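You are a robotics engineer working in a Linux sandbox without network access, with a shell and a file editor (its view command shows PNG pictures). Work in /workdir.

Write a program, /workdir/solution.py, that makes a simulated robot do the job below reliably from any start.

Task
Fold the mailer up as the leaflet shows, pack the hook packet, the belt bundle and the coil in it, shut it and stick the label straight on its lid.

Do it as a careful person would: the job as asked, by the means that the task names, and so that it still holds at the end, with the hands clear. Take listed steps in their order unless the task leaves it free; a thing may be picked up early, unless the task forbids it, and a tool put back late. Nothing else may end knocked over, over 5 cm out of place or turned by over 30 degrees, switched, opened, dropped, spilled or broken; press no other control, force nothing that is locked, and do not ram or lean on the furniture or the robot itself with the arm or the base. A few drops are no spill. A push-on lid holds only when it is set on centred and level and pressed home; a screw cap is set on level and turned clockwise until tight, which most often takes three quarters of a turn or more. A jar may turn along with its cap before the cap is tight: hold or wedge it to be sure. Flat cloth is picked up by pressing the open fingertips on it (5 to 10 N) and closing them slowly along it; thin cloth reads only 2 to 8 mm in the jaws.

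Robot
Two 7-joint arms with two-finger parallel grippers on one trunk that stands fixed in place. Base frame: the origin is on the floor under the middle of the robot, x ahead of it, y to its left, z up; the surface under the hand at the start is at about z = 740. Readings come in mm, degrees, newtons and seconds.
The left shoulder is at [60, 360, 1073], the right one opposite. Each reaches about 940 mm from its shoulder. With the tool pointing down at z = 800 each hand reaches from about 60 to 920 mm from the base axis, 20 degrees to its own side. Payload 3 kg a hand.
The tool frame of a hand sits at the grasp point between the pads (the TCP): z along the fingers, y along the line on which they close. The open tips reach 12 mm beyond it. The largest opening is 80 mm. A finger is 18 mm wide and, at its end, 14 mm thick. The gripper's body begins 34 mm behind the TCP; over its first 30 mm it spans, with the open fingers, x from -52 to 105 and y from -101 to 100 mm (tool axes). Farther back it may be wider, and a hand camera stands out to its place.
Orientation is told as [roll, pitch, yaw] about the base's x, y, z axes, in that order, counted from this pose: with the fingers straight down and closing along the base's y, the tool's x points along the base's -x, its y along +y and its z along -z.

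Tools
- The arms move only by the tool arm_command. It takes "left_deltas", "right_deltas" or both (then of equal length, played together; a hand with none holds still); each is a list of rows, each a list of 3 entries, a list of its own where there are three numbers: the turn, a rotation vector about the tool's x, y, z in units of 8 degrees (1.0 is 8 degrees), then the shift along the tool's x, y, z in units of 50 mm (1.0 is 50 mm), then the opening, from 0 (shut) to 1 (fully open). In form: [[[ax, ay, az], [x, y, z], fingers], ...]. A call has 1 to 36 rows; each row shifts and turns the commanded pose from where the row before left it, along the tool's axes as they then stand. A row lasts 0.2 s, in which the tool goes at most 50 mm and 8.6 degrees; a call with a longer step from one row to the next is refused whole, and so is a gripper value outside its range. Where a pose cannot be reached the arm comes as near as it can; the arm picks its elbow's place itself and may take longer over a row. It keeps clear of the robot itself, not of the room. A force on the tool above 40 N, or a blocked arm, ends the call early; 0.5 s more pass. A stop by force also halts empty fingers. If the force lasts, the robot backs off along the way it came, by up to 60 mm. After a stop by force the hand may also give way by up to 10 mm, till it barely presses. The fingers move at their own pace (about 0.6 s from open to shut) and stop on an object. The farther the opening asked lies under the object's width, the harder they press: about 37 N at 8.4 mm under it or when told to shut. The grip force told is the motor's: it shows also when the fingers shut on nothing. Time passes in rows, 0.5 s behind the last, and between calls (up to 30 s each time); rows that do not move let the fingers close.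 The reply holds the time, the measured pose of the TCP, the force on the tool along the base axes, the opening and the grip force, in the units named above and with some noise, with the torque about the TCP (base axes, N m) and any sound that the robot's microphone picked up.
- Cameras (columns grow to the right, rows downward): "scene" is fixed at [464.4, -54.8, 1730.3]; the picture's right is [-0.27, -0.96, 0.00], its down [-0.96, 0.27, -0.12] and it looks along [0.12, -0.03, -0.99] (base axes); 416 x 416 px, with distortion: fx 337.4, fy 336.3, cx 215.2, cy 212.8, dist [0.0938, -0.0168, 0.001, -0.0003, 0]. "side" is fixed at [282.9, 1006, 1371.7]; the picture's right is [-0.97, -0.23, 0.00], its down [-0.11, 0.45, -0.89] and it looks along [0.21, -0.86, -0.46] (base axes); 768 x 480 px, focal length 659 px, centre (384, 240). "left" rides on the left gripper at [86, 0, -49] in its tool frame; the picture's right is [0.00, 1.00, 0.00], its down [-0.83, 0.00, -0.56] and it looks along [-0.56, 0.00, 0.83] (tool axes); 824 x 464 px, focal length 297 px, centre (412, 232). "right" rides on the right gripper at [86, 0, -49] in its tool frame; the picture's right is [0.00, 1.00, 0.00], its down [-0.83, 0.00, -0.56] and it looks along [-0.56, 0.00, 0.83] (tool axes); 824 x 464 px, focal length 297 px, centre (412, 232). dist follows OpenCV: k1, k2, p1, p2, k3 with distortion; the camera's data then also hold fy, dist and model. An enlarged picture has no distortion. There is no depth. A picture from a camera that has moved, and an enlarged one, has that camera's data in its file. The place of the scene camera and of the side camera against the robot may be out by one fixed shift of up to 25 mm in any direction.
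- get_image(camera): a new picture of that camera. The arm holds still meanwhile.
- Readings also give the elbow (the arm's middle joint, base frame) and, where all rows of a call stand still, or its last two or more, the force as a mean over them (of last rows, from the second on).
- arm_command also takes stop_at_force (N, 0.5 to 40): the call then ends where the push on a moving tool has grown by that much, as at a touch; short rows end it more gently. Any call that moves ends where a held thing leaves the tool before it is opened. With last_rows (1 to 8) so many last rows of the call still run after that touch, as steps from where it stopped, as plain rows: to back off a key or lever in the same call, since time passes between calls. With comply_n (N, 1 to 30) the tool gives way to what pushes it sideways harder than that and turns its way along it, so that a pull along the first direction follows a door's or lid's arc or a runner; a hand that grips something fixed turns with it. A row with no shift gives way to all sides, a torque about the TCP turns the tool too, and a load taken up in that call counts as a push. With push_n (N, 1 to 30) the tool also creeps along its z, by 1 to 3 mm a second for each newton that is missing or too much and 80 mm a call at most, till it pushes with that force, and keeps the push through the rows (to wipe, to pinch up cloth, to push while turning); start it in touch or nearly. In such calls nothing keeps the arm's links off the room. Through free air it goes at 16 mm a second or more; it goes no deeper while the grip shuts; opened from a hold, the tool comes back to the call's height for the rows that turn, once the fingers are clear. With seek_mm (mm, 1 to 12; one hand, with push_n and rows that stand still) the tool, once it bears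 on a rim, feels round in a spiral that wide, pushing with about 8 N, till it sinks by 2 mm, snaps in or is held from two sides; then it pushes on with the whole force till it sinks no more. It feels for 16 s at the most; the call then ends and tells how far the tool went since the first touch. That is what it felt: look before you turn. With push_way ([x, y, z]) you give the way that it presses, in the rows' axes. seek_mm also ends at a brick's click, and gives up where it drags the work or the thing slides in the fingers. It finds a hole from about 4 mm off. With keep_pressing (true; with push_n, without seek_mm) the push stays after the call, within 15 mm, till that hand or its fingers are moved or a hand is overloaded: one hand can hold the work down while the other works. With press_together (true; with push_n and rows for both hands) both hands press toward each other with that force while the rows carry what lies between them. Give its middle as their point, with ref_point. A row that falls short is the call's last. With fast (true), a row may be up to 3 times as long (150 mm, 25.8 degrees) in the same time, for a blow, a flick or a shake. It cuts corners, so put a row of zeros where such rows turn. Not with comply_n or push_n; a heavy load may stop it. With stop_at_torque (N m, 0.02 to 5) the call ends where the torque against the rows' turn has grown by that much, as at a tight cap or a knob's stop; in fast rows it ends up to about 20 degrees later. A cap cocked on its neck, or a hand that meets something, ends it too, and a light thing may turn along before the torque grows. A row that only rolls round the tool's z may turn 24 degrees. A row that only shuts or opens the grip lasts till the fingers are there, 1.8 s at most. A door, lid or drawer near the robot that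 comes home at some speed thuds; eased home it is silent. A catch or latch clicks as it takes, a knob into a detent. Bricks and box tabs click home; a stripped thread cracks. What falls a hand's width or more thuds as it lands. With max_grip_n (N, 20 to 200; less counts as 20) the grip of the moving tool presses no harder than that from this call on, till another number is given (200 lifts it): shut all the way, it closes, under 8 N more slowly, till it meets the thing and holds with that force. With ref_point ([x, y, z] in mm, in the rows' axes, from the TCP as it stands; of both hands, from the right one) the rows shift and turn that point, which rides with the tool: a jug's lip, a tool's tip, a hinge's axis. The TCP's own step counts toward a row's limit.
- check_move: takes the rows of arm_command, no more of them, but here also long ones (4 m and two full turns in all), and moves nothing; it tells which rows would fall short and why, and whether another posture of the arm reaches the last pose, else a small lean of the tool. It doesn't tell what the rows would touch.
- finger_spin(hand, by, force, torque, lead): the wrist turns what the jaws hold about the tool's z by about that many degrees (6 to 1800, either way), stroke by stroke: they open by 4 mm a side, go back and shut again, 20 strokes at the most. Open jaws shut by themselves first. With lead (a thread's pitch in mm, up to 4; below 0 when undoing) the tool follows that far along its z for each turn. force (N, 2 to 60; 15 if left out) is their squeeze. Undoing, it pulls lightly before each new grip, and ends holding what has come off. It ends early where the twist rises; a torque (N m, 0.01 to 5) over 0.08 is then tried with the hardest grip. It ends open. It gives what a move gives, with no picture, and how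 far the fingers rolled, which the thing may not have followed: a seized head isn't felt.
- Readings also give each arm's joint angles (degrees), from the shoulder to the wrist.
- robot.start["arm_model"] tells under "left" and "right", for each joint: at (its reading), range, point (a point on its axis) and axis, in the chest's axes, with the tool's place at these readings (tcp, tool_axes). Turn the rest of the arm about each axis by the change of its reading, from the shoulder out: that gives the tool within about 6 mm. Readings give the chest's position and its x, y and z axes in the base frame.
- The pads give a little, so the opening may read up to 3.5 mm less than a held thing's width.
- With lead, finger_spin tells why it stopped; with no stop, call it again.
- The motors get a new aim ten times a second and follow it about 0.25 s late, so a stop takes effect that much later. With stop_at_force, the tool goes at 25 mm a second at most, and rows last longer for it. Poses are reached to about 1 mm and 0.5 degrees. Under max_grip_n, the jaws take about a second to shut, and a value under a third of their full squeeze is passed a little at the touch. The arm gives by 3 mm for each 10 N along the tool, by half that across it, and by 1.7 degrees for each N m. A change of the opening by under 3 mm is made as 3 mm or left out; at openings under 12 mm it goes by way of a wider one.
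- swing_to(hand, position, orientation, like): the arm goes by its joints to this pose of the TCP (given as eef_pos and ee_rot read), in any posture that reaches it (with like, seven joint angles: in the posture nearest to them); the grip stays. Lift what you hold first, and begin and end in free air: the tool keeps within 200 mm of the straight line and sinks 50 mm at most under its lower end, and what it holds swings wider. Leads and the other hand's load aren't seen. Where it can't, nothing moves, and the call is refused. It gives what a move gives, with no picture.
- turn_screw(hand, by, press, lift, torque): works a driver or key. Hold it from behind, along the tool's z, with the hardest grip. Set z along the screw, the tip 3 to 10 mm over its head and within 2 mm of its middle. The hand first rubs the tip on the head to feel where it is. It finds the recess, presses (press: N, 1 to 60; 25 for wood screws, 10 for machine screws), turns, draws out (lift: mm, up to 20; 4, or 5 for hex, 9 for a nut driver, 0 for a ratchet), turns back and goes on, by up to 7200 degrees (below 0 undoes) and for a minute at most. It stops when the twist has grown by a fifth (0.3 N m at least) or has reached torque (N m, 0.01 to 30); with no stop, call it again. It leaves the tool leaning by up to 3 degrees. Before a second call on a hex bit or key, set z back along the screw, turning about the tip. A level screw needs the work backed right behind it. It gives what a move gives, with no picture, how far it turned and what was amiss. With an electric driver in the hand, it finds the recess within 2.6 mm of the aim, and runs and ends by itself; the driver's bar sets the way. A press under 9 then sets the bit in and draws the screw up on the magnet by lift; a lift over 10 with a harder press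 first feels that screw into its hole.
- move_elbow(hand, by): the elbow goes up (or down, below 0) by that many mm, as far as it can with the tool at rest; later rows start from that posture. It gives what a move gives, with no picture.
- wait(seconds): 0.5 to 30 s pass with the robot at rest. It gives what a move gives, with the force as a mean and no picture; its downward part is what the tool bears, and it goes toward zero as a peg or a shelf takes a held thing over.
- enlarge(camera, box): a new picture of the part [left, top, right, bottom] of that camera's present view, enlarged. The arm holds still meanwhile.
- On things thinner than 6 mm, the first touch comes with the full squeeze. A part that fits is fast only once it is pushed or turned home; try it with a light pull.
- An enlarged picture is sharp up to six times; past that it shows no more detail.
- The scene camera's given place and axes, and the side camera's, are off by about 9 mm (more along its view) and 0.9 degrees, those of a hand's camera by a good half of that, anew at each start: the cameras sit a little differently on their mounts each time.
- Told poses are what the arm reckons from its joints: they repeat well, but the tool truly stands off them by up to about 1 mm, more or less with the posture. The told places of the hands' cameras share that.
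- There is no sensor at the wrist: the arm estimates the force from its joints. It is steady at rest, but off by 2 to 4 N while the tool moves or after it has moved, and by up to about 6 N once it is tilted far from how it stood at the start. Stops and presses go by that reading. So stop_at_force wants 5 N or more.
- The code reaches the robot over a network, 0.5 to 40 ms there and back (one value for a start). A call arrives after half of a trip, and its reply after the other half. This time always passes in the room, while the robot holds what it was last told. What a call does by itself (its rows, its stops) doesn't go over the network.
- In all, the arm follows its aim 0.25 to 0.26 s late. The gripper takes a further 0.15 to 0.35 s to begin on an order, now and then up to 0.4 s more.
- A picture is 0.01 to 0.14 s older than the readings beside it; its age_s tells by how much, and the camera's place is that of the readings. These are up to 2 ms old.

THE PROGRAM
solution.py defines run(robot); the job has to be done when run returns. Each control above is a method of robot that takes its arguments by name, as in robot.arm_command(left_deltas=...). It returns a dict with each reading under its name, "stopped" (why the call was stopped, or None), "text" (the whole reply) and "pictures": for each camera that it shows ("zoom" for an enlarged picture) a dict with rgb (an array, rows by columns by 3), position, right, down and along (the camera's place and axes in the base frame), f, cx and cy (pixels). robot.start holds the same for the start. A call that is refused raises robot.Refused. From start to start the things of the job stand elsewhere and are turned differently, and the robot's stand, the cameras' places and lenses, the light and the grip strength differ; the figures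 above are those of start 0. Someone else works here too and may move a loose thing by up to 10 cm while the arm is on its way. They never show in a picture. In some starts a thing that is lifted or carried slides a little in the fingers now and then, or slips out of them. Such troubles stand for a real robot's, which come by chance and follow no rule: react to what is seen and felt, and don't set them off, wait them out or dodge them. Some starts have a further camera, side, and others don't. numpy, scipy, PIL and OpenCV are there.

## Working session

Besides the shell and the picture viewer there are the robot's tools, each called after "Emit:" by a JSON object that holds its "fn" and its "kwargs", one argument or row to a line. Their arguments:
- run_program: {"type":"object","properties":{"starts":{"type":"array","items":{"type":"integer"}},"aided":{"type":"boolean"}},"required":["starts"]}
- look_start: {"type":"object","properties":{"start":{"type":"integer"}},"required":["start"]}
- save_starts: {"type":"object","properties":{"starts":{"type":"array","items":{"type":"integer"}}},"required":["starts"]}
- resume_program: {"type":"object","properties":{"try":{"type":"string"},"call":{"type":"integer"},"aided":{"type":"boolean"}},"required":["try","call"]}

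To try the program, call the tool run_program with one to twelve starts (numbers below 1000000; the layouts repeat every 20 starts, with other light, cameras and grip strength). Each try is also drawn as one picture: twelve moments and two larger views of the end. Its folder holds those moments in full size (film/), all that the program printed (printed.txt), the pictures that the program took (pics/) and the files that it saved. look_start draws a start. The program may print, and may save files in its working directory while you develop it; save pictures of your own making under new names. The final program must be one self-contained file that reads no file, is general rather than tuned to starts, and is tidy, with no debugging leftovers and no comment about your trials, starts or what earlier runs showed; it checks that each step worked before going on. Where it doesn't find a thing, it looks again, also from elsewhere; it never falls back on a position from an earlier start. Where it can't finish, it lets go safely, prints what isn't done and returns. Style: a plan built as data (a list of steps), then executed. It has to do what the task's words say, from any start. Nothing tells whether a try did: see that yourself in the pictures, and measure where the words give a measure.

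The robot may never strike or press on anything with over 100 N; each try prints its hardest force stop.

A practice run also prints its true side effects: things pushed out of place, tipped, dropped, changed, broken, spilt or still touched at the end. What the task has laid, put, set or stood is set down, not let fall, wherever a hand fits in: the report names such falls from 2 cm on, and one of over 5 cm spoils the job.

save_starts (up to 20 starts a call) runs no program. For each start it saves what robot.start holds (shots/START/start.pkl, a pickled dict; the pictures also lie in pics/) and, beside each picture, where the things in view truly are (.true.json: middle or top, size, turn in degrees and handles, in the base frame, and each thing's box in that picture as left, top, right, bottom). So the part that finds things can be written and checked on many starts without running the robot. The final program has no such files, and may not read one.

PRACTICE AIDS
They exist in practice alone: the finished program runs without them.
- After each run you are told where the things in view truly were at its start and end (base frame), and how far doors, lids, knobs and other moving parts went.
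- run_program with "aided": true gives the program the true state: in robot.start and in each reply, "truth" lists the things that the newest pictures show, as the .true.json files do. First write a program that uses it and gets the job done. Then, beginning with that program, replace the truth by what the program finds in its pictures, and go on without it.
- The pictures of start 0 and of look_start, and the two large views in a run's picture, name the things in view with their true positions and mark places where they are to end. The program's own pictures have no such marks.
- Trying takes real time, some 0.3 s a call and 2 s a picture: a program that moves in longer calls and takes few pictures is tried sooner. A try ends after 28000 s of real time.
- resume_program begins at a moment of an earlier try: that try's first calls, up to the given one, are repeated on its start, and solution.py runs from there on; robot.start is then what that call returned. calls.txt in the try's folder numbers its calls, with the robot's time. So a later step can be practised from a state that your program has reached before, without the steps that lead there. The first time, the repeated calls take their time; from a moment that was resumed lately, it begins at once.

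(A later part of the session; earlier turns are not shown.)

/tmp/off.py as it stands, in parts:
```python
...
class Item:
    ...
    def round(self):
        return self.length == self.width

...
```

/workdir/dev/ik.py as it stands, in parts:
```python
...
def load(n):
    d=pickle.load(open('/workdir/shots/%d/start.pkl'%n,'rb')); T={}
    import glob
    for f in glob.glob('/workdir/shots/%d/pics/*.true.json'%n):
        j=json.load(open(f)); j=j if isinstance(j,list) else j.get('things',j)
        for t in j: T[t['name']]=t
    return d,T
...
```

Emit:
{"fn": "run_program", "kwargs": {
  "starts": [0,2,7,17],
  "aided": true
}}

```text
start 0: the program ran to its end; ended at 250 s after 113 calls; force stops 1, the hardest at 40 N; side effects: none; picture: runs/073_start0/film.png
truly, at the start (base frame, mm): mailer middle [458.0, -29.0, 741.0], turned -102.0 degrees; hook packet middle [670.0, 162.0, 748.0], turned -180.0 degrees; mailer inside top [462.0, -30.0, 743.0], turned -102.0 degrees; belt bundle middle [433.0, 276.0, 748.0], turned 98.0 degrees; coil middle [629.0, 254.0, 748.0], turned -105.0 degrees; label middle [618.0, -351.0, 815.0], turned -90.0 degrees; mailer left inner wall middle [501.0, 179.0, 741.0], turned to 0.0 degrees (shut 90.0, open 0.0); mailer right back ear middle [518.0, -168.0, 741.0], turned to 0.0 degrees (shut 90.0, open 0.0); mailer right wall top middle [422.0, -202.0, 741.0], turned to 0.0 degrees (shut 90.0, open 0.0); mailer right outer wall middle [430.0, -164.0, 741.0], turned to -0.0 degrees (shut 90.0, open 0.0); mailer left wall top middle [494.0, 143.0, 741.0], turned to 0.0 degrees (shut 90.0, open 0.0); mailer right inner wall middle [414.0, -238.0, 741.0], turned to 0.0 degrees (shut 90.0, open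 0.0); mailer right lid wing middle [605.0, -180.0, 741.0], turned to 0.0 degrees (shut 90.0, open 0.0); mailer left outer wall middle [486.0, 106.0, 741.0], turned to -0.0 degrees (shut 90.0, open 0.0); mailer right front ear middle [347.0, -133.0, 741.0], turned to -0.0 degrees (shut 90.0, open 0.0); mailer left front ear middle [398.0, 110.0, 741.0], turned to -0.0 degrees (shut 90.0, open 0.0)
truly, at the end (base frame, mm): mailer middle [474.0, 33.0, 741.0], turned -88.0 degrees; hook packet middle [691.0, 440.0, 748.0], turned -180.0 degrees; mailer inside top [478.0, 33.0, 743.0], turned -88.0 degrees; belt bundle middle [471.0, 349.0, 748.0], turned 99.0 degrees; coil middle [633.0, 350.0, 748.0], turned -105.0 degrees; label middle [618.0, -351.0, 815.0], turned -90.0 degrees; mailer left lid wing middle [563.0, 154.0, 853.0], turned to 4.5 degrees (shut 90.0, open 0.0); mailer right lid wing middle [573.0, -81.0, 853.0], turned to 1.2 degrees (shut 90.0, open 0.0); mailer tuck flap middle [617.0, 38.0, 921.0], turned to 0.8 degrees (shut 90.0, open 0.0); mailer left back ear middle [531.0, 159.0, 774.0], turned to -8.0 degrees (shut 90.0, open 0.0); mailer right back ear middle [541.0, -88.0, 774.0], turned to -8.0 degrees (shut 90.0, open 0.0); mailer lid middle [569.0, 36.0, 852.0], turned to -25.9 degrees (shut 90.0, open 0.0); mailer right inner wall middle [482.0, -180.0, 742.0], turned to 0.5 degrees (shut 90.0, open 0.0); mailer left inner wall middle [465.0, 246.0, 742.0], turned to -0.0 degrees (shut 90.0, open 0.0); mailer right front ear middle [414.0, -94.0, 773.0], turned to 0.2 degrees (shut 90.0, open 0.0); mailer right wall top middle [480.0, -143.0, 742.0], turned to -0.6 degrees (shut 90.0, open 0.0)
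truly, parts that move: mailer left inner wall turns from 90 (shut) to 0 (open) degrees: 0 at the start, 0 to 0 on the way, -0 at the end; mailer right back ear turns from 90 (shut) to 0 (open) degrees: 0 at the start, -20.8 to 0.5 on the way, -8 at the end; mailer right wall top turns from 90 (shut) to 0 (open) degrees: 0 at the start, -0.6 to 4.8 on the way, -0.6 at the end; mailer right outer wall turns from 90 (shut) to 0 (open) degrees: -0 at the start, -3.8 to 2.4 on the way, 0 at the end; mailer left wall top turns from 90 (shut) to 0 (open) degrees: 0 at the start, 0 to 0 on the way, -0 at the end; mailer right inner wall turns from 90 (shut) to 0 (open) degrees: 0 at the start, 0 to 4.1 on the way, 0.5 at the end; mailer right lid wing turns from 90 (shut) to 0 (open) degrees: 0 at the start, 0 to 1.2 on the way, 1.2 at the end; mailer left outer wall turns from 90 (shut) to 0 (open) degrees: -0 at the start, -0.2 to 1.4 on the way, 0.2 at the end
Trouble at 'slide the blank to the bench's edge': the blank is not between the fingers
Trouble at 'slide the blank to the bench's edge': stopped in row 9 (left hand): the force on the tool passed its limit at 40 N (the readings are from after the stop); the commanded pose is now the measured one
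ok to step 4

start 2: the program ran to its end; ended at 125 s after 63 calls; force stops 0; side effects: none; picture: runs/073_start2/film.png
truly, at the start (base frame, mm): mailer middle [483.0, 18.0, 741.0], turned -113.0 degrees; hook packet middle [561.0, 451.0, 748.0], turned 102.0 degrees; mailer inside top [487.0, 16.0, 743.0], turned -113.0 degrees; belt bundle middle [370.0, 338.0, 748.0], turned -117.0 degrees; coil middle [482.0, 321.0, 748.0], turned 93.0 degrees; label middle [527.0, -330.0, 815.0], turned -123.0 degrees; mailer right outer wall middle [429.0, -109.0, 741.0], turned to -0.0 degrees (shut 90.0, open 0.0); mailer right back ear middle [514.0, -130.0, 741.0], turned to 0.0 degrees (shut 90.0, open 0.0); mailer left front ear middle [452.0, 166.0, 741.0], turned to -0.0 degrees (shut 90.0, open 0.0); mailer right wall top middle [414.0, -144.0, 741.0], turned to 0.0 degrees (shut 90.0, open 0.0); mailer back wall middle [565.0, -17.0, 741.0], turned to -0.0 degrees (shut 90.0, open 0.0); mailer right front ear middle [354.0, -62.0, 741.0], turned to -0.0 degrees (shut 90.0, open 0.0); mailer left inner wall middle [567.0, 214.0, 741.0], turned to 0.0 degrees (shut 90.0, open 0.0); mailer right inner wall middle [399.0, -178.0, 741.0], turned to 0.0 degrees (shut 90.0, open 0.0); mailer left wall top middle [552.0, 180.0, 741.0], turned to 0.0 degrees (shut 90.0, open 0.0); mailer right lid wing middle [598.0, -159.0, 741.0], turned to 0.0 degrees (shut 90.0, open 0.0)
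truly, at the end (base frame, mm): mailer middle [338.0, 165.0, 742.0], turned -91.0 degrees; hook packet middle [620.0, 491.0, 748.0], turned 102.0 degrees; mailer inside top [342.0, 165.0, 743.0], turned -91.0 degrees; belt bundle middle [370.0, 491.0, 748.0], turned -112.0 degrees; coil middle [480.0, 491.0, 748.0], turned 93.0 degrees; label middle [527.0, -330.0, 815.0], turned -123.0 degrees; mailer left front ear middle [252.0, 290.0, 742.0], turned to 1.2 degrees (shut 90.0, open 0.0); mailer left wall top middle [340.0, 341.0, 742.0], turned to 0.1 degrees (shut 90.0, open 0.0); mailer left outer wall middle [340.0, 303.0, 742.0], turned to 0.6 degrees (shut 90.0, open 0.0); mailer left inner wall middle [341.0, 378.0, 743.0], turned to 0.1 degrees (shut 90.0, open 0.0); mailer front wall middle [250.0, 166.0, 742.0], turned to 0.1 degrees (shut 90.0, open 0.0); mailer left back ear middle [426.0, 288.0, 742.0], turned to 0.4 degrees (shut 90.0, open 0.0); mailer back wall middle [426.0, 164.0, 742.0], turned to -0.1 degrees (shut 90.0, open 0.0); mailer right back ear middle [423.0, 40.0, 742.0], turned to 0.6 degrees (shut 90.0, open 0.0); mailer right wall top middle [336.0, -11.0, 742.0], turned to 0.0 degrees (shut 90.0, open 0.0); mailer right outer wall middle [336.0, 27.0, 742.0], turned to 0.1 degrees (shut 90.0, open 0.0)
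truly, parts that move: mailer right outer wall turns from 90 (shut) to 0 (open) degrees: -0 at the start, -0 to 0.1 on the way, 0.1 at the end; mailer right back ear turns from 90 (shut) to 0 (open) degrees: 0 at the start, 0 to 0.6 on the way, 0.6 at the end; mailer left front ear turns from 90 (shut) to 0 (open) degrees: -0 at the start, -0 to 1.2 on the way, 1.2 at the end; mailer right wall top turns from 90 (shut) to 0 (open) degrees: 0 at the start, 0 to 0 on the way, 0 at the end; mailer back wall turns from 90 (shut) to 0 (open) degrees: -0 at the start, -0.1 to -0 on the way, -0.1 at the end; mailer right front ear turns from 90 (shut) to 0 (open) degrees: -0 at the start, -0 to -0 on the way, -0 at the end; mailer left inner wall turns from 90 (shut) to 0 (open) degrees: 0 at the start, 0 to 0.1 on the way, 0.1 at the end; mailer right inner wall turns from 90 (shut) to 0 (open) degrees: 0 at the start, 0 to 0 on the way, 0 at the end
Trouble at 'slide the blank to the bench's edge': a hand did not get where it was sent
GAVE UP at slide the blank to the bench's edge : a hand did not get where it was sent

start 7: the program ran to its end; ended at 255 s after 113 calls; force stops 0; side effects: none; picture: runs/073_start7/film.png
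truly, at the start (base frame, mm): mailer middle [653.0, -46.0, 741.0], turned 113.0 degrees; hook packet middle [442.0, 184.0, 748.0], turned -47.0 degrees; mailer inside top [650.0, -47.0, 743.0], turned 113.0 degrees; belt bundle middle [582.0, 383.0, 748.0], turned 8.0 degrees; coil middle [428.0, 304.0, 748.0], turned -32.0 degrees; label middle [710.0, -361.0, 815.0], turned -85.0 degrees; mailer left back ear middle [621.0, -194.0, 741.0], turned to 0.0 degrees (shut 90.0, open 0.0); mailer left lid wing middle [537.0, -222.0, 741.0], turned to 0.0 degrees (shut 90.0, open 0.0); mailer back wall middle [572.0, -80.0, 741.0], turned to -0.0 degrees (shut 90.0, open 0.0); mailer lid middle [491.0, -113.0, 741.0], turned to -0.0 degrees (shut 90.0, open 0.0); mailer left outer wall middle [707.0, -173.0, 741.0], turned to -0.0 degrees (shut 90.0, open 0.0); mailer left wall top middle [721.0, -208.0, 741.0], turned to 0.0 degrees (shut 90.0, open 0.0); mailer tuck flap middle [415.0, -146.0, 741.0], turned to -0.0 degrees (shut 90.0, open 0.0); mailer left inner wall middle [736.0, -242.0, 741.0], turned to 0.0 degrees (shut 90.0, open 0.0); mailer right inner wall middle [571.0, 151.0, 741.0], turned to 0.0 degrees (shut 90.0, open 0.0); mailer right lid wing middle [446.0, -5.0, 741.0], turned to 0.0 degrees (shut 90.0, open 0.0)
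truly, at the end (base frame, mm): mailer middle [475.0, 2.0, 741.0], turned -88.0 degrees; hook packet middle [470.0, 401.0, 748.0], turned -46.0 degrees; mailer inside top [479.0, 2.0, 743.0], turned -88.0 degrees; belt bundle middle [582.0, 383.0, 748.0], turned 8.0 degrees; coil middle [428.0, 304.0, 748.0], turned -32.0 degrees; label middle [710.0, -361.0, 815.0], turned -85.0 degrees; mailer left lid wing middle [566.0, 122.0, 853.0], turned to 5.7 degrees (shut 90.0, open 0.0); mailer right lid wing middle [574.0, -113.0, 852.0], turned to 1.3 degrees (shut 90.0, open 0.0); mailer tuck flap middle [620.0, 6.0, 920.0], turned to 0.9 degrees (shut 90.0, open 0.0); mailer left back ear middle [535.0, 127.0, 774.0], turned to -8.3 degrees (shut 90.0, open 0.0); mailer right back ear middle [541.0, -120.0, 774.0], turned to -8.3 degrees (shut 90.0, open 0.0); mailer lid middle [571.0, 4.0, 852.0], turned to -26.9 degrees (shut 90.0, open 0.0); mailer right inner wall middle [481.0, -211.0, 742.0], turned to 0.5 degrees (shut 90.0, open 0.0); mailer left inner wall middle [469.0, 215.0, 742.0], turned to -0.0 degrees (shut 90.0, open 0.0); mailer right front ear middle [414.0, -124.0, 773.0], turned to 0.2 degrees (shut 90.0, open 0.0); mailer right wall top middle [480.0, -174.0, 742.0], turned to -0.5 degrees (shut 90.0, open 0.0)
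truly, parts that move: mailer left back ear turns from 90 (shut) to 0 (open) degrees: 0 at the start, -21.4 to 0.1 on the way, -8.3 at the end; mailer left lid wing turns from 90 (shut) to 0 (open) degrees: 0 at the start, -1.9 to 24.2 on the way, 5.7 at the end; mailer back wall turns from 90 (shut) to 0 (open) degrees: -0 at the start, -0.4 to 14.5 on the way, 14.5 at the end; mailer lid turns from 90 (shut) to 0 (open) degrees: -0 at the start, -29.9 to 13.8 on the way, -26.9 at the end; mailer left outer wall turns from 90 (shut) to 0 (open) degrees: -0 at the start, -0.4 to 1.4 on the way, 0 at the end; mailer left wall top turns from 90 (shut) to 0 (open) degrees: 0 at the start, 0 to 0.1 on the way, 0.1 at the end; mailer tuck flap turns from 90 (shut) to 0 (open) degrees: -0 at the start, -0 to 1.8 on the way, 0.9 at the end; mailer left inner wall turns from 90 (shut) to 0 (open) degrees: 0 at the start, 0 to 0 on the way, -0 at the end
ok to step 4

start 17: the program ran to its end; ended at 177 s after 99 calls; force stops 0; side effects: none; picture: runs/073_start17/film.png
truly, at the start (base frame, mm): mailer middle [413.0, 147.0, 741.0], turned -130.0 degrees; hook packet middle [489.0, 439.0, 748.0], turned 76.0 degrees; mailer inside top [416.0, 144.0, 743.0], turned -130.0 degrees; belt bundle middle [378.0, 376.0, 748.0], turned -79.0 degrees; coil middle [666.0, 202.0, 748.0], turned -170.0 degrees; label middle [619.0, -325.0, 815.0], turned -67.0 degrees; mailer right lid wing middle [471.0, -56.0, 741.0], turned to 0.0 degrees (shut 90.0, open 0.0); mailer lid middle [547.0, 34.0, 741.0], turned to -0.0 degrees (shut 90.0, open 0.0); mailer tuck flap middle [611.0, -20.0, 741.0], turned to -0.0 degrees (shut 90.0, open 0.0); mailer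 right back ear middle [400.0, -4.0, 741.0], turned to 0.0 degrees (shut 90.0, open 0.0); mailer back wall middle [481.0, 90.0, 741.0], turned to -0.0 degrees (shut 90.0, open 0.0); mailer left lid wing middle [623.0, 124.0, 741.0], turned to 0.0 degrees (shut 90.0, open 0.0); mailer left inner wall middle [551.0, 310.0, 741.0], turned to 0.0 degrees (shut 90.0, open 0.0); mailer left front ear middle [427.0, 298.0, 741.0], turned to -0.0 degrees (shut 90.0, open 0.0); mailer left wall top middle [527.0, 281.0, 741.0], turned to 0.0 degrees (shut 90.0, open 0.0); mailer right outer wall middle [324.0, 41.0, 741.0], turned to -0.0 degrees (shut 90.0, open 0.0)
truly, at the end (base frame, mm): mailer middle [413.0, 147.0, 741.0], turned -130.0 degrees; hook packet middle [489.0, 439.0, 748.0], turned 76.0 degrees; mailer inside top [416.0, 144.0, 743.0], turned -130.0 degrees; belt bundle middle [380.0, 459.0, 748.0], turned -79.0 degrees; coil middle [661.0, 400.0, 748.0], turned -170.0 degrees; label middle [619.0, -325.0, 815.0], turned -67.0 degrees; mailer left front ear middle [427.0, 298.0, 741.0], turned to -0.0 degrees (shut 90.0, open 0.0); mailer right lid wing middle [471.0, -56.0, 741.0], turned to 0.0 degrees (shut 90.0, open 0.0); mailer left wall top middle [527.0, 281.0, 741.0], turned to 0.0 degrees (shut 90.0, open 0.0); mailer right back ear middle [400.0, -4.0, 741.0], turned to 0.0 degrees (shut 90.0, open 0.0); mailer left outer wall middle [502.0, 252.0, 741.0], turned to -0.0 degrees (shut 90.0, open 0.0); mailer left inner wall middle [551.0, 310.0, 741.0], turned to 0.0 degrees (shut 90.0, open 0.0); mailer front wall middle [346.0, 204.0, 741.0], turned to 0.0 degrees (shut 90.0, open 0.0); mailer lid middle [547.0, 34.0, 741.0], turned to -0.0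 degrees (shut 90.0, open 0.0); mailer right wall top middle [300.0, 13.0, 741.0], turned to -0.0 degrees (shut 90.0, open 0.0); mailer tuck flap middle [611.0, -20.0, 741.0], turned to -0.0 degrees (shut 90.0, open 0.0)
truly, parts that move: mailer right lid wing turns from 90 (shut) to 0 (open) degrees: 0 at the start, 0 to 0 on the way, 0 at the end; mailer lid turns from 90 (shut) to 0 (open) degrees: -0 at the start, -0 to -0 on the way, -0 at the end; mailer tuck flap turns from 90 (shut) to 0 (open) degrees: -0 at the start, -0 to -0 on the way, -0 at the end; mailer right back ear turns from 90 (shut) to 0 (open) degrees: 0 at the start, 0 to 0 on the way, 0 at the end; mailer back wall turns from 90 (shut) to 0 (open) degrees: -0 at the start, -0 to -0 on the way, -0 at the end; mailer left lid wing turns from 90 (shut) to 0 (open) degrees: 0 at the start, 0 to 0 on the way, 0 at the end; mailer left inner wall turns from 90 (shut) to 0 (open) degrees: 0 at the start, 0 to 0 on the way, 0 at the end; mailer left front ear turns from 90 (shut) to 0 (open) degrees: -0 at the start, -0 to -0 on the way, -0 at the end
Trouble at 'slide the blank to the bench's edge': the blank is not between the fingers
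Trouble at 'slide the blank to the bench's edge': the blank is not between the fingers
Trouble at 'slide the blank to the bench's edge': the blank is not between the fingers
Trouble at 'slide the blank to the bench's edge': the blank is not between the fingers
Trouble at 'slide the blank to the bench's edge': the blank is not between the fingers
Trouble at 'slide the blank to the bench's edge': the blank is not between the fingers
GAVE UP at slide the blank to the bench's edge : the check does not hold
```

```bash
cd /workdir; cat runs/073_start0/log.txt
```

```text
== 0 find everything
  1   3.7 views:817/survey L[-1,0,-1] w80.0 m91 R[-1,1,0] w80.0 m91 >458,-29,741 y-102 t0 
  4   8.1 views:817/survey L[0,0,0] w80.0 m90 R[-1,1,0] w80.0 m90 >458,-29,741 y-102 t0 
  7  14.6 views:817/survey L[0,0,1] w80.0 m180 R[0,1,0] w80.0 m180 >458,-29,741 y-102 t0 
 10  31.1 views:817/look L[0,0,0] w80.0 m92 R[-2,2,1] w80.0 m92 >458,-29,741 y-102 t0 
LOOK True [0.95] 1.2s at [456.6, -30.1, -101.7] off [-1.4, -1.1, 0.3] tilt 0 |  | true 
   J [[19, -14, -1, 139, 16, 51, -82], [17, -17, -8, 142, 14, 53, -90]]
edge 321.25 back 842.5 spot (np.int64(480), 30) mount {-1: [-1.9, -0.2, 2.5, 0.6, 0.0, 0.1], 1: [-4.1, 6.7, 1.2, 0.1, 0.2, -0.1]}
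   belt bundle [-1.1, 0.5, 82.8]
   coil [-0.9, 0.8, -17.0]
   hook packet [0.3, -0.0, 0.2]
   label [-0.3, -0.2, -0.5]
-- saved s0 at call 12, real 59 s
== 1 move the loose things aside
 13  37.1 pick:1048/clear_the_way L[0,0,1] w80.0 m263 >458,-29,741 y-102 t0 
 15  39.0 pick:1052/clear_the_way L[-1,0,0] w75.9 m25 >458,-29,741 y-102 t0 
 16  43.3 pick:1053/clear_the_way L[0,0,-1] w50.6 >458,-29,741 y-102 t0 
 17  44.6 clear_the_way:1009 L[0,-1,-1] w50.6 m83 >458,-29,741 y-102 t0 
 18  46.8 clear_the_way:1011 L[0,0,-1] w50.6 m25 >458,-29,741 y-102 t0 
 19  48.5 leave:282/clear_the_way L[0,0,-1] w71.5 >458,-29,741 y-102 t0 
 20  49.8 leave:283/clear_the_way L[0,-1,0] w71.5 m60 >458,-29,741 y-102 t0 
 21  52.6 pick:1048/clear_the_way L[-1,0,0] w79.6 m185 >458,-29,741 y-102 t0 
 23  53.9 pick:1052/clear_the_way L[0,-1,0] w73.6 m25 >458,-29,741 y-102 t0 
 24  58.2 pick:1053/clear_the_way L[0,0,-2] w48.5 >458,-29,741 y-102 t0 
 25  59.7 clear_the_way:1009 L[0,0,0] w48.5 m95 >458,-29,741 y-102 t0 
 26  61.9 clear_the_way:1011 L[-1,0,0] w48.5 m26 >458,-29,741 y-102 t0 
 27  63.6 leave:282/clear_the_way L[-1,0,0] w69.5 >458,-29,741 y-102 t0 
 28  64.9 leave:283/clear_the_way L[0,-1,0] w69.5 m60 >458,-29,741 y-102 t0 
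 29  68.1 pick:1048/clear_the_way L[0,0,0] w79.6 m192 >458,-29,741 y-102 t0 
 31  69.4 pick:1052/clear_the_way L[-1,1,1] w61.4 m25 >458,-29,741 y-102 t0 
 32  73.7 pick:1053/clear_the_way L[0,1,-1] w39.1 >458,-29,741 y-102 t0 
 33  76.0 clear_the_way:1009 L[-1,-1,0] w39.1 m278 >458,-29,741 y-102 t0 
 34  78.1 clear_the_way:1011 L[0,-1,0] w39.1 m25 >458,-29,741 y-102 t0 
 35  79.9 leave:282/clear_the_way L[0,-1,0] w58.2 >458,-29,741 y-102 t0 
 36  81.2 leave:283/clear_the_way L[0,0,1] w58.2 m60 >458,-29,741 y-102 t0 
 37  84.8 views:817/look L[0,0,0] w80.0 m392 R[-1,0,-1] w80.0 >458,-29,741 y-102 t0 
LOOK True [0.94] 0.9s at [456.4, -30.2, -101.7] off [-1.6, -1.2, 0.3] tilt 0 |  | true 
   J [[0, -14, 17, 139, 22, 53, -86], [17, -17, -8, 142, 14, 54, -90]]
   belt bundle [471.0, 349.0, 748.0] 99.0 0 believed [470. 350. 740.]
   coil [633.0, 350.0, 748.0] -105.0 0 believed [630. 350. 740.]
   hook packet [691.0, 440.0, 748.0] -180.0 0 believed [690. 440. 740.]
-- saved s1 at call 39, real 116 s
== 2 slide the blank to the bench's edge
 40  90.6 slide_blank:961 L[1,0,0] w0.0 m299 R[0,1,1] w0.0 m290 >458,-29,741 y-102 t0 
!! Trouble at 'slide the blank to the bench's edge': the blank is not between the fingers
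 43  93.3 let_go:857 L[1,0,0] w20.0 >458,-29,741 y-102 t0 
 44  95.9 let_go:859 L[0,0,-1] w20.0 m239 >458,-29,741 y-102 t0 
 45  97.6 let_go:857 R[0,1,1] w20.0 >458,-29,741 y-102 t0 
 46 100.2 let_go:859 R[0,2,0] w20.0 m240 >458,-29,741 y-102 t0 
 47 101.7 views:817/look L[1,0,1] w80.0 m100 R[1,2,1] w79.8 m69 >458,-29,741 y-102 t0 
LOOK True [0.96] 0.8s at [456.6, -30.2, -101.8] off [-1.4, -1.2, 0.2] tilt 0 |  | true 
   J [[0, -14, 17, 139, 22, 53, -86], [17, -17, -8, 142, 14, 54, -90]]
 50 106.5 slide_blank:961 L[0,0,-1] w0.0 m299 R[0,1,0] w0.0 m290 >458,-29,741 y-102 t0 
 53 109.8 slide_blank:965 L[-1,0,0] w4.4 m12 R[-1,2,0] w0.0 m12 >458,-29,741 y-102 t0  stopped in row 9 (left hand): the force on the tool passed its limit at 40 N (the readings are from after the stop); the commanded pose is now the mea
!! Trouble at 'slide the blank to the bench's edge': stopped in row 9 (left hand): the force on the tool passed its limit at 40 N (the readings are from after the stop); the commanded pose is now the measured one
 54 111.6 let_go:857 L[-1,0,0] w23.9 >461,-30,742 y-103 t0 
 55 114.2 let_go:859 L[0,-1,1] w23.9 m248 >461,-30,742 y-103 t0 
 56 116.0 let_go:857 R[-1,2,0] w20.0 >459,-29,742 y-104 t0 
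 57 118.5 let_go:859 R[0,1,-1] w20.0 m248 >459,-29,742 y-104 t0 
 58 120.1 views:817/look L[1,0,-1] w80.0 m100 R[1,0,0] w80.0 m70 >459,-29,742 y-104 t0 
LOOK True [0.96] 1.1s at [457.5, -29.7, -103.5] off [-1.5, -0.7, 0.5] tilt 0 |  | true 
   J [[-3, -14, 20, 139, 23, 53, -87], [20, -17, -12, 142, 13, 53, -89]]
 61 125.3 slide_blank:961 L[1,0,1] w0.0 m297 R[1,1,0] w0.0 m290 >459,-29,742 y-104 t0 
 64 128.7 slide_blank:965 L[-2,2,10] w0.0 m12 R[-2,0,6] w0.0 m11 >459,-29,742 y-104 t0 
 65 133.4 slide_blank:971 L[-1,0,1] w0.0 m70 R[-1,1,1] w0.0 m82 >436,30,742 y-91 t0 
 66 135.4 slide_blank:973 L[0,0,-1] w0.0 m139 R[0,0,-1] w0.0 m139 >436,30,742 y-91 t0 
 67 137.3 views:817/look L[-1,-1,1] w79.8 m202 R[0,3,1] w80.0 m170 >436,30,742 y-91 t0 
LOOK True [0.93] 0.8s at [434.7, 29.1, -90.9] off [-1.3, -0.9, 0.1] tilt 0 |  | true 
   J [[-1, -21, 10, 145, 21, 56, -94], [24, -18, -6, 144, 15, 51, -81]]
bench 740.5000182770406
-- saved s2 at call 69, real 180 s
== 3 fold the front wall up
 70 142.9 lift_front:1115/fold_front L[0,1,1] w0.0 m369 R[0,0,0] w80.0 m363 >436,30,742 y-91 t0 
 71 145.7 lift_front:1116/fold_front L[9,5,0] w0.0 m19 R[-9,-2,0] w80.0 m13 >433,29,742 y-91 t0 
 72 147.7 lift_front:1118/fold_front R[-6,0,2] w80.0 m57 >432,29,763 y-91 t13 ba=6 li=6
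 73 151.3 lift_front:1120/fold_front L[1,0,0] w0.0 m43 R[-3,3,1] w80.0 m38 >476,25,769 y-89 t12 fr=2
 74 153.0 lift_front:1121/fold_front R[-2,2,-1] w80.0 m14 >478,19,769 y-88 t10 ba=3 li=3
 75 158.6 lift_front:1122/fold_front R[-1,1,3] w2.8 m41 >461,16,747 y-89 t5 fr=34 li=0
 76 162.3 lift_front:1123/fold_front L[0,-1,0] w0.0 m284 >460,16,746 y-89 t5 ba=5
 77 167.7 fold_front:1138 R[-2,1,1] w2.5 m99 >484,14,745 y-90 t3 fr=124
 78 177.2 wait:297/fold_front >484,14,745 y-90 t3 
 79 180.3 fold_front:1140 R[-1,2,0] w2.8 m49 >478,13,746 y-90 t3 fr=77 ba=2
 80 182.2 leave:282/fold_front R[-1,2,0] w39.8 >478,13,742 y-90 t0 fr=73 ba=-0
 81 183.6 leave:283/fold_front R[-1,2,0] w39.8 m69 >478,13,742 y-90 t0 
 82 185.9 views:817/look L[-1,0,0] w80.0 m115 R[-1,1,1] w79.8 m283 >478,13,742 y-90 t0 
LOOK True [0.95] 1.0s at [477.2, 12.3, -89.6] off [-0.8, -0.7, 0.4] tilt 0 | fr 74/73 | true fr=73
   J [[-6, -13, 14, 137, 21, 55, -94], [7, -10, 9, 135, 19, 53, -86]]
-- saved s3 at call 84, real 244 s
== 4 fold the back wall up
 85 190.3 take:272/lift_wing R[-1,2,1] w49.7 m321 >478,13,742 y-90 t0 
 86 193.2 take:273/lift_wing R[-1,2,1] w2.8 >478,13,742 y-90 t0 
 87 195.4 lift_wing:1159/fold_back R[-1,1,0] w2.8 m28 >481,28,776 y-90 t12 fr=71 Ro=2 Rt=5 Ri=4
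 88 199.7 take:272/lift_wing L[0,0,3] w80.0 m293 >481,28,776 y-90 t12 
 89 202.9 take:273/lift_wing L[-1,-1,3] w2.5 >482,28,777 y-90 t12 Lw=20
 90 205.0 lift_wing:1161/fold_back L[1,-1,1] w2.5 m28 R[-1,2,1] w2.8 m43 >479,32,760 y-90 t19 fr=73 Lw=25 Rt=1
 91 206.8 leave:282/lift_wing R[-1,2,1] w39.8 >478,32,761 y-89 t16 Lw=22
 92 208.1 leave:283/lift_wing R[0,2,0] w39.8 m59 >478,32,761 y-89 t16 
 93 211.1 lift_wing:1163/fold_back R[0,1,0] w65.8 m222 >478,32,761 y-89 t16 Ri=1
 94 213.3 lift_wing:1164/fold_back L[-2,-1,1] w2.5 m12 R[2,1,2] w66.0 m45 >478,32,753 y-89 t4 ba=13 li=13 Ro=-1
 95 215.2 fold_back:1175 R[0,1,14] w66.0 m11 >477,32,756 y-89 t4 ba=15 Ri=4
 96 217.0 press:258/fold_back R[-4,-1,28] w66.0 m5 >477,32,756 y-89 t4 
 97 220.9 fold_back:1184 L[3,0,1] w2.5 m107 R[-3,1,27] w66.0 >473,33,743 y-88 t1 li=-1 Lw=-1 Ri=1
 98 222.1 fold_back:1184 L[5,0,6] w2.8 m25 R[-4,0,28] w66.0 >472,33,741 y-87 t0 li=-12
 99 223.2 fold_back:1184 L[3,1,13] w2.5 m19 R[-4,0,28] w66.0 >472,33,741 y-87 t0 li=-28
100 224.3 fold_back:1184 L[4,-1,10] w2.5 m18 R[-4,0,29] w66.0 >472,33,741 y-87 t0 
101 225.5 fold_back:1184 L[4,-2,7] w2.5 m15 R[-4,1,28] w66.0 >472,33,742 y-87 t0 
102 226.6 fold_back:1184 L[5,-1,13] w2.8 m15 R[-3,1,28] w66.0 >472,33,743 y-87 t1 Lbe=-4 Rbe=-4
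103 227.8 fold_back:1184 L[4,0,17] w2.8 m14 R[-3,1,28] w66.0 >472,33,743 y-87 t1 Lbe=-11 Rbe=-11 Ro=-4
104 237.3 wait:297/fold_back L[4,0,10] w2.8 R[-3,0,28] w66.0 >472,33,743 y-87 t1 Lbe=-21 Rbe=-21
105 239.8 fold_back:1194 L[-1,1,2] w2.5 m100 R[-3,1,28] w66.0 >474,33,743 y-88 t1 li=-26 Lbe=-8 Rbe=-8 Ro=1
106 241.5 leave:282/fold_back L[0,0,3] w29.7 R[-3,1,28] w66.0 >474,33,742 y-88 t0 Lw=4
107 243.6 leave:283/fold_back L[-1,-1,2] w29.7 m59 R[-3,0,28] w66.0 >474,33,742 y-88 t0 
108 245.3 fold_back:1196 R[0,0,0] w65.8 m139 >474,33,741 y-88 t0 
109 246.3 fold_back:1196 R[0,0,0] w65.8 m11 >474,33,741 y-88 t0 
110 247.2 fold_back:1196 R[0,1,0] w65.8 m10 >474,33,741 y-88 t0 
111 249.8 views:817/look L[0,-1,-1] w80.0 m165 R[-1,2,0] w79.8 m163 >474,33,741 y-88 t0 
LOOK True [0.89] 1.7s at [472.8, 31.6, -87.7] off [-1.2, -1.4, 0.3] tilt 0 | ba 83/? li -29/-26 Lbe -9/-8 Rbe -9/-8 | true fr=72 ba=15 li=-26 Lw=4 Lbe=-8 Rbe=-8
   J [[-24, -14, 31, 136, 26, 57, -98], [-10, -11, 25, 135, 22, 54, -88]]
-- saved s4 at call 113, real 346 s
!! ok to step 4
```

```bash
cd /workdir; tail -n 22 runs/073_start2/log.txt | cut -c1-260; echo; grep -v "^ *[0-9]" runs/073_start17/log.txt | head -20 | cut -c1-260; grep -v "^ *[0-9]" runs/073_start7/log.txt | cut -c1-260
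```

```text
-- saved s1 at call 43, real 120 s
== 2 slide the blank to the bench's edge
 44  96.3 slide_blank:961 L[0,2,1] w0.0 m289 R[1,1,0] w0.0 m292 >483,18,741 y-113 t0 
 47  99.7 slide_blank:965 L[-3,2,11] w0.0 m11 R[0,-4,7] w0.0 m12 >483,18,741 y-113 t0 
 48 107.5 slide_blank:971 L[-2,2,1] w0.0 m241 R[2,-3,-1] w0.0 m188 >341,160,742 y-91 t0 
 49 108.3 slide_blank:971 L[-5,14,1] w0.0 m12 R[8,-16,2] w0.0 m14 >339,164,741 y-91 t0  left hand out of reach, approached as far as the arm can: row 1 (row 1: joint 4, 6 at its end (1 is at the shoulder); short by 12.0 mm and 0.0 degrees
 50 110.2 slide_blank:973 L[0,0,0] w0.0 m139 R[1,1,-2] w0.0 m139 >338,165,742 y-91 t0  left hand out of reach, approached as far as the arm can: row 7 (row 7: joint 6, 7 at its end (1 is at the shoulder); short by 10.0 mm and 0.0 degrees
 51 111.2 slide_blank:973 L[-1,0,0] w0.0 m17 R[1,1,-2] w0.0 >338,165,742 y-91 t0 
 52 112.0 slide_blank:973 L[-1,0,1] w0.0 m17 R[1,1,-2] w0.0 >338,165,742 y-91 t0  left hand out of reach, approached as far as the arm can: row 1 (row 1: joint 6, 7 at its end (1 is at the shoulder); short by 7.0 mm and 0.0 degrees)
 53 112.7 slide_blank:973 L[0,-1,0] w0.0 m14 >338,165,742 y-91 t0  left hand out of reach, approached as far as the arm can: row 1 (row 1: joint 6, 7 at its end (1 is at the shoulder); short by 6.0 mm and 0.0 degrees)
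!! Trouble at 'slide the blank to the bench's edge': a hand did not get where it was sent
 54 114.5 let_go:857 L[0,0,0] w20.1 >338,165,742 y-91 t0 
 55 115.2 let_go:859 L[0,0,0] w20.1 m117 >338,165,742 y-91 t0  left hand out of reach, approached as far as the arm can: row 1 (row 1: joint 6, 7 at its end (1 is at the shoulder); short by 15.0 mm and 0.0 degrees
 56 117.0 let_go:857 R[0,1,-1] w20.1 >338,165,742 y-91 t0 
 57 119.0 let_go:859 R[1,2,0] w20.1 m109 >338,165,742 y-91 t0 
 58 120.5 views:817/look L[-1,-1,0] w80.1 m207 R[1,0,0] w79.6 m84 >338,165,742 y-91 t0  left hand out of reach, approached as far as the arm can: row 1 (row 1: joint 6, 7 at its end (1 is at the shoulder); short by 12.0 mm and 1.0 degrees
 59 121.4 views:817/look L[-1,-1,0] w80.1 m206 R[1,0,0] w79.6 m75 >338,165,742 y-91 t0 
 60 122.2 views:817/look L[-1,-1,0] w80.1 m206 R[0,1,-1] w79.6 m75 >338,165,742 y-91 t0  left hand out of reach, approached as far as the arm can: row 1 (row 1: joint 6, 7 at its end (1 is at the shoulder); short by 16.0 mm and 1.0 degrees
 61 123.0 views:817/look L[-1,-1,0] w80.1 m205 R[0,2,-1] w79.6 m69 >338,165,742 y-91 t0  left hand out of reach, approached as far as the arm can: row 1 (row 1: joint 6, 7 at its end (1 is at the shoulder); short by 17.0 mm and 1.0 degrees
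!! GAVE UP at slide the blank to the bench's edge : a hand did not get where it was sent
 62 124.3 let_go:857 L[-1,-1,0] w80.1 >338,165,742 y-91 t0 
 63 125.1 let_go:859 L[-1,0,-1] w80.1 m116 >338,165,742 y-91 t0  left hand out of reach, approached as far as the arm can: row 1 (row 1: joint 6, 7 at its end (1 is at the shoulder); short by 15.0 mm and 0.0 degrees

== 0 find everything
LOOK True [0.91] 1.1s at [410.9, 147.4, -130.2] off [-2.1, 0.4, -0.2] tilt 0 |  | true 
   J [[13, -28, -16, 150, 8, 57, -95], [33, -16, -2, 142, 15, 48, -69]]
edge 268.75 back 755.0 spot (np.int64(480), 80) mount {-1: [-1.8, 4.0, 0.9, 0.1, -0.2, 0.1], 1: [3.2, 1.9, -4.2, -0.2, 0.1, 0.1]}
   belt bundle [-2.3, 2.0, 63.0]
   coil [-1.9, 0.9, -69.8]
   hook packet [-2.1, 2.1, -0.3]
   label [-0.3, 1.3, -0.2]
-- saved s0 at call 12, real 58 s
== 1 move the loose things aside
LOOK True [0.87] 0.8s at [411.3, 147.1, -130.2] off [-1.7, 0.1, -0.2] tilt 0 |  | true 
   J [[-18, -28, 14, 150, 23, 61, -108], [33, -17, -2, 143, 15, 48, -69]]
   belt bundle [380.0, 459.0, 748.0] -79.0 0 believed [380. 460. 740.]
   coil [661.0, 400.0, 748.0] -170.0 0 believed [660. 400. 740.]
   hook packet [489.0, 439.0, 748.0] 76.0 0 believed [487. 441. 740.]
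-- saved s1 at call 33, real 102 s
== 2 slide the blank to the bench's edge
!! Trouble at 'slide the blank to the bench's edge': the blank is not between the fingers
LOOK True [0.87] 0.8s at [411.3, 146.9, -130.3] off [-1.7, -0.1, -0.3] tilt 0 |  | true 
   J [[-20, -28, 15, 149, 24, 62, -109], [34, -17, -3, 143, 15, 48, -69]]
== 0 find everything
LOOK True [0.91] 1.3s at [652.3, -46.5, 112.9] off [-0.7, -0.5, -0.1] tilt 0 |  | true 
   J [[9, 7, 7, 115, 15, 55, -82], [6, 3, -2, 119, 17, 58, -95]]
edge 366.25 back 840.0 spot (np.float64(481.25), 0) mount {-1: [1.0, -1.4, -7.5, -0.3, -0.1, -0.2], 1: [-0.5, 1.3, -8.6, 0.3, 0.2, 0.0]}
   belt bundle [-2.3, -0.5, 71.9]
   coil [-2.9, -0.8, -70.1]
   hook packet [-2.5, -0.4, 0.6]
   label [-0.8, 0.2, -0.0]
-- saved s0 at call 12, real 61 s
== 1 move the loose things aside
LOOK True [0.93] 0.8s at [652.3, -46.3, 112.8] off [-0.7, -0.3, -0.2] tilt 0 |  | true 
   J [[-7, 7, 24, 115, 13, 55, -80], [6, 3, -2, 119, 17, 58, -95]]
   belt bundle [582.0, 383.0, 748.0] 8.0 0 believed [580. 383. 740.]
   coil [428.0, 304.0, 748.0] -32.0 0 believed [425. 303. 740.]
   hook packet [470.0, 401.0, 748.0] -46.0 0 believed [470. 400. 740.]
-- saved s1 at call 23, real 88 s
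== 2 slide the blank to the bench's edge
LOOK True [0.93] 0.8s at [554.3, 14.4, 113.2] off [-1.7, -0.6, 0.2] tilt 0 |  | true 
   J [[2, -12, 10, 136, 20, 54, -89], [13, -12, -1, 137, 17, 53, -88]]
LOOK True [0.96] 0.7s at [513.9, 38.0, -178.5] off [-2.1, -1.0, 0.5] tilt 0 |  | true 
   J [[38, -13, -24, 137, 10, 52, -83], [1, -12, 11, 137, 20, 54, -89]]
LOOK True [0.91] 0.7s at [474.5, -4.0, -91.3] off [-1.5, -1.0, -0.3] tilt 0 |  | true 
   J [[38, -13, -24, 137, 10, 52, -82], [36, -14, -23, 138, 10, 52, -82]]
bench 740.2001827698209
-- saved s2 at call 63, real 189 s
== 3 fold the front wall up
LOOK True [0.92] 1.4s at [477.7, -18.1, -90.1] off [-1.3, -1.1, -0.1] tilt 0 | fr 73/73 | true fr=73 li=2
   J [[39, -12, -26, 136, 11, 52, -83], [24, -11, -11, 136, 14, 53, -86]]
-- saved s3 at call 84, real 258 s
== 4 fold the back wall up
LOOK True [0.9] 1.3s at [473.7, -0.1, -88.3] off [-1.3, -2.1, -0.3] tilt 0 | ba 83/? li -29/-27 Lbe -9/-8 Rbe -9/-8 | true fr=72 ba=14 li=-27 Lw=6 Lbe=-8 Rbe=-8
   J [[30, -12, -18, 136, 13, 52, -85], [-1, -11, 13, 136, 20, 54, -90]]
-- saved s4 at call 113, real 360 s
!! ok to step 4
```

```bash
cd /workdir; cat dev/ik.py dev/coll.py dev/fake.py; python3 -c "
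import pickle,numpy as np
d=pickle.load(open('shots/0/start.pkl','rb'))
m=d['arm_model']['left']
print(m.keys() if isinstance(m,dict) else type(m))
for j in m['joints']: print(j)
print(m['tcp'],m['tool_axes'])
"; grep "^ *\(49\|50\|52\) " runs/073_start2/calls.txt | cut -c1-300
```

```text
import pickle,json
def load(n):
    d=pickle.load(open('/workdir/shots/%d/start.pkl'%n,'rb')); T={}
    import glob
    for f in glob.glob('/workdir/shots/%d/pics/*.true.json'%n):
        j=json.load(open(f)); j=j if isinstance(j,list) else j.get('things',j)
        for t in j: T[t['name']]=t
    return d,T
def fk(m,q,chest,full=False):
    Rr=np.eye(3); t=np.zeros(3); P=[];A=[]
    for p,ax,d in zip(np.array(m['point']),np.array(m['axis']),np.array(q)-m['at']):
        P.append(Rr@p+t+chest); A.append(Rr@ax)
        r=turn(ax/norm(ax)*d); t=t+Rr@(p-r@p); Rr=Rr@r
    out=(Rr@m['tcp']+t+chest, Rr@np.array(m['tool_axes']).T)
    return out+(np.array(P),np.array(A)) if full else out
def ik(m,chest,w,q0,margin=4,it=60):
    lo,hi=np.array(m['range']).T; q=np.array(q0,float)
    for _ in range(it):
        p,ax,P,A=fk(m,q,chest,True); e=np.r_[w.point-p,np.radians(turn_of(w.axes@ax.T))*300]
        if norm(e)<.3: return q
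        J=np.c_[np.cross(A,p-P),A*300].T; free=np.ones(7)
        for _ in range(2):
            Jf=J*free; d=np.degrees(Jf.T@np.linalg.solve(Jf@Jf.T+100*np.eye(6),e))
            free=free*~(((q<=lo+margin)&(d<0))|((q>=hi-margin)&(d>0)))
        q=np.clip(q+d*min(1,20/abs(d).max()) if abs(d).max()>0 else q,lo+margin,hi-margin)
    return None
# offline clearance check: exec after a_motion+b_model
def _box(x0,x1,y0,y1,z0,z1,d=3.):
    g=np.stack(np.meshgrid(*[np.linspace(a,b,max(2,int(abs(b-a)/d)+1)) for a,b in((x0,x1),(y0,y1),(z0,z1))],indexing='ij'),-1)
    m=np.zeros(g.shape[:3],bool); m[[0,-1]]=m[:,[0,-1]]=m[:,:,[0,-1]]=True
    return g[m]
_fin=np.vstack([_box(-9,9,0,14,-6,12,1.5)]+[_box(-9.5,9.5,0,np.interp(-z,[6,24],[14,26]),z,z,1.5) for z in np.arange(-34,-6,1.5)])
_th=np.radians(np.arange(0,360,5))
_fix={'body':_box(-31,31,-101,101,-100,-34),'block':_box(-50,-24,-18,18,-100,-45),'cam':_box(70,105,-14,14,-75,-36),
 'wrist':np.vstack([np.c_[48*np.cos(_th),48*np.sin(_th),0*_th+z] for z in np.arange(-260,-100,4)])}
def hand(w,gap):
    P=dict(_fix); P['f+']=_fin+[0,gap/2,0]; P['f-']=(_fin+[0,gap/2,0])*[1,-1,1]
    return {k:p@w.axes.T+w.point for k,p in P.items()}
def pdist(panel,folds,P):
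    Rm,sh=folded(panel,folds); q=(P-sh)@Rm; o=np.array(PANELS[panel][3],float); e=np.roll(o,-1,0)-o
    keep=np.all((q[:,:2]>o.min(0)-25)&(q[:,:2]<o.max(0)+25),1)&(abs(q[:,2])<25); q=q[keep]
    if not len(q): return 25
    d=q[:,None,:2]-o; t=np.clip((d*e).sum(-1)/(e*e).sum(-1),0,1); dd=norm(d-t[...,None]*e).min(1)
    cr=((o[:,1]>q[:,None,1])!=(np.roll(o,-1,0)[:,1]>q[:,None,1]))&(d[...,0]<d[...,1]*e[:,0]/np.where(e[:,1]==0,1e-9,e[:,1]))
    ins=cr.sum(1)%2==1; h=np.maximum(abs(q[:,2]-1.5)-1.5,0)
    return np.where(ins,np.where(h==0,-np.minimum(dd,30),h),np.hypot(dd,h)).min()
def clear(w,gap,folds,F=None,lim=8,other=None):
    out=[]; H=hand(w,gap)
    for k,P in H.items():
        if P[:,2].min()-(F.origin[2] if F and F.origin[2]>100 else 0)<lim: out.append('%s/table %.0f'%(k,P[:,2].min()))
        Q=F.local(P) if F else P
        for p in PANELS:
            d=pdist(p,folds,Q)
            if d<lim: out.append('%s/%s %.0f'%(k,p if isinstance(p,str) else p[0].replace(' ','')+'LR'[p[1]>0],d))
    if other:
        from scipy.spatial import cKDTree
        out.append('hands %.0f'%cKDTree(np.vstack(list(hand(*other).values()))).query(np.vstack(list(H.values()))[::3])[0].min())
    return ', '.join(out)
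O=Frame.level(0,0,0,0); L,R=-1,1
"""kinematic stand-in: python3 dev/fake.py [start] runs solution.py without the simulator"""
import pickle,sys,runpy,os,glob,json,numpy as np
from scipy.spatial.transform import Rotation as Ro
D=np.diag([-1.,1,-1])
class Fake:
    FAKE=True
    class Refused(Exception): pass
    def __init__(s,n):
        s.n=n; s.start=pickle.load(open('/workdir/shots/%d/start.pkl'%n,'rb')); s.s={k:v for k,v in s.start.items() if k not in('pictures','arm_model')}; s.rows=[]; s.new=[]; s.T={}
        for f in glob.glob('/workdir/shots/%d/pics/*.true.json'%n):
            j=json.load(open(f)); s.T.update({t['name']:t for t in (j if isinstance(j,list) else j.get('things',j))})
    def mark(s,where,tag):
        j=s.job; m=j.mailer
        s.rows+=[(tag,where,*r,m and (m.frame.origin.copy(),m.frame.yaw,dict(m.folds))) for r in s.new]; s.new=[]
    def patch(s,G,job):
        s.job=job; E=job.eyes; lv=lambda n,h=0: E.level(*s.T[n]['centre'][:2],s.T[n]['yaw'],h)
        edge=EDGE[s.n]; E.view=lambda *a: None; E.blank=lambda v: G['Mailer'](lv('mailer')); E.calibrate=lambda v,b: b
        E.mailer=lambda v,g,d,*a: (g,1.0); E.front_edge=lambda v: edge; E.back_limit=lambda v,b: BACK[s.n]; E.label=lambda v,f: lv('label',75)
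        g=G['GRID']; E.bare=lambda v: (g[...,0]>edge)&(g[...,1]<LEFTEDGE[s.n])
        E.item=lambda v,i,floor=0: (E.level(*job.mailer.frame.point((i.place,0,0))[:2],0) if floor else job.items.get(i) or lv(i.name))
        G['check_item']=lambda *a: None; job.arms.check_grip=lambda s: None; job.arms.bear_down=lambda side,give=0: G['Way'](*job.arms.aim[side])
    def reply(s,dt): s.s['time']+=dt; return dict(s.s,text='heard: click, click',stopped=None)
    def pose(s,h): return np.array(s.s[h+'_eef_pos'],float),Ro.from_euler('xyz',s.s[h+'_ee_rot'],degrees=True).as_matrix()@D
    def arm_command(s,**k):
        for h in('left','right'):
            rows=k.get(h+'_deltas')
            if not rows: continue
            assert len(rows)<=36; p,A=s.pose(h); n=len(rows)
            for r,t,g in rows:
                assert np.linalg.norm(t)<=1.0001 and np.linalg.norm(r)<=8.6/8,(r,t)
                p=p+A@np.array(t)*50; A=A@Ro.from_rotvec(np.array(r)*8,degrees=True).as_matrix(); s.new.append((h,p,A,g*80))
            if p[2]+12*A[2,2]<740.4 and p[2]+12*A[2,2]>737 and g==0 and A[2,2]<-.999 and len(rows)==9: s.low=True
            s.s[h+'_eef_pos']=p; s.s[h+'_ee_rot']=Ro.from_matrix(A@D).as_euler('xyz',degrees=True); s.s[h+'_width']=g*80
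        r=s.reply(n*.2+.5)
        if getattr(s,'low',0):
            s.low=0
            for h in('left','right'): r[h+'_eef_pos']=np.r_[r[h+'_eef_pos'][:2],752.4]
        return r
    def swing_to(s,hand,position,orientation,like=None): s.s[hand+'_eef_pos']=position; s.s[hand+'_ee_rot']=orientation; return s.reply(2.6)
    def wait(s,seconds): return s.reply(seconds)
    def check_move(s,**k): return dict(text='ok')
    def get_image(s,camera): return dict(text='',stopped=None,pictures={camera:s.start['pictures'][camera]})
    def enlarge(s,camera,box): return dict(text='',stopped=None,pictures={'zoom':s.start['pictures'][camera]})
EDGE=[321,285,219,280,325,340,250,350,221,290,225,255,330,221,320,335,320,205,375,265]
BACK=[850,780,722,850,845,870,750,850,785,800,770,860,810,770,850,730,860,790,880,850]
LEFTEDGE=[750,750,560,620,700,700,600,690,560,750,600,750,750,660,580,750,620,750,620,600]
if __name__=='__main__':
    os.makedirs('/tmp/fake',exist_ok=True); os.chdir('/tmp/fake')
    for n in map(int,sys.argv[1:] or [0]):
        f=Fake(n); runpy.run_path('/workdir/solution.py')['run'](f); pickle.dump(f.rows,open('rows%d.pkl'%n,'wb')); print(n,'robot time %.0f'%f.s['time'],'spot',f.job.spot)
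dict_keys(['at', 'range', 'point', 'axis', 'slides', 'tcp', 'tool_axes'])
49 108.3 s arm_command
50 110.2 s arm_command
52 112.0 s arm_commandTraceback (most recent call last):
  File "<string>", line 6, in <module>
    for j in m['joints']: print(j)
             ~^^^^^^^^^^
KeyError: 'joints'
```

```bash
cd /workdir; python3 -c "
import pickle,numpy as np
np.set_printoptions(precision=2,suppress=True)
for n in (0,2):
  d=pickle.load(open('shots/%d/start.pkl'%n,'rb'))
  for h in ('left','right'):
    m=d['arm_model'][h]
    for k in m: print(k,np.array(m[k]).round(2).tolist())
  print(d['chest position'])
  print(d.keys())
for n in range(20):
  d=pickle.load(open('shots/%d/start.pkl'%n,'rb')); print(n,d['chest position'],d['chest axes'][0])
" | cut -c1-330
```

```text
at [6.85, -12.1, 4.72, 139.75, 1.25, 52.31, 10.7]
range [[-164.0, 164.0], [-99.0, 99.0], [-164.0, 164.0], [6.0, 174.0], [-164.0, 164.0], [-33.0, 179.0], [-209.0, 119.0]]
point [[60.0, 360.0, 0.0], [60.0, 360.0, 0.0], [-5.8, 367.9, 309.0], [73.2, 351.6, 326.2], [421.1, 284.0, 156.8], [421.1, 284.0, 156.8], [507.6, 267.7, 49.8]]
axis [[0.0, 0.0, -1.0], [0.12, 0.99, 0.0], [0.21, -0.02, -0.98], [0.2, 0.98, 0.02], [-0.78, 0.15, 0.61], [0.19, 0.98, -0.0], [-0.0, 0.0, 1.0]]Traceback (most recent call last):
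  File "<string>", line 8, in <module>
    for k in m: print(k,np.array(m[k]).round(2).tolist())
                        ~~~~~~~~~~~~~~~~~~~~^^^
numpy._core._exceptions._UFuncOutputCastingError: Cannot cast ufunc 'multiply' output from dtype('float64') to dtype('bool') with casting rule 'same_kind'
```

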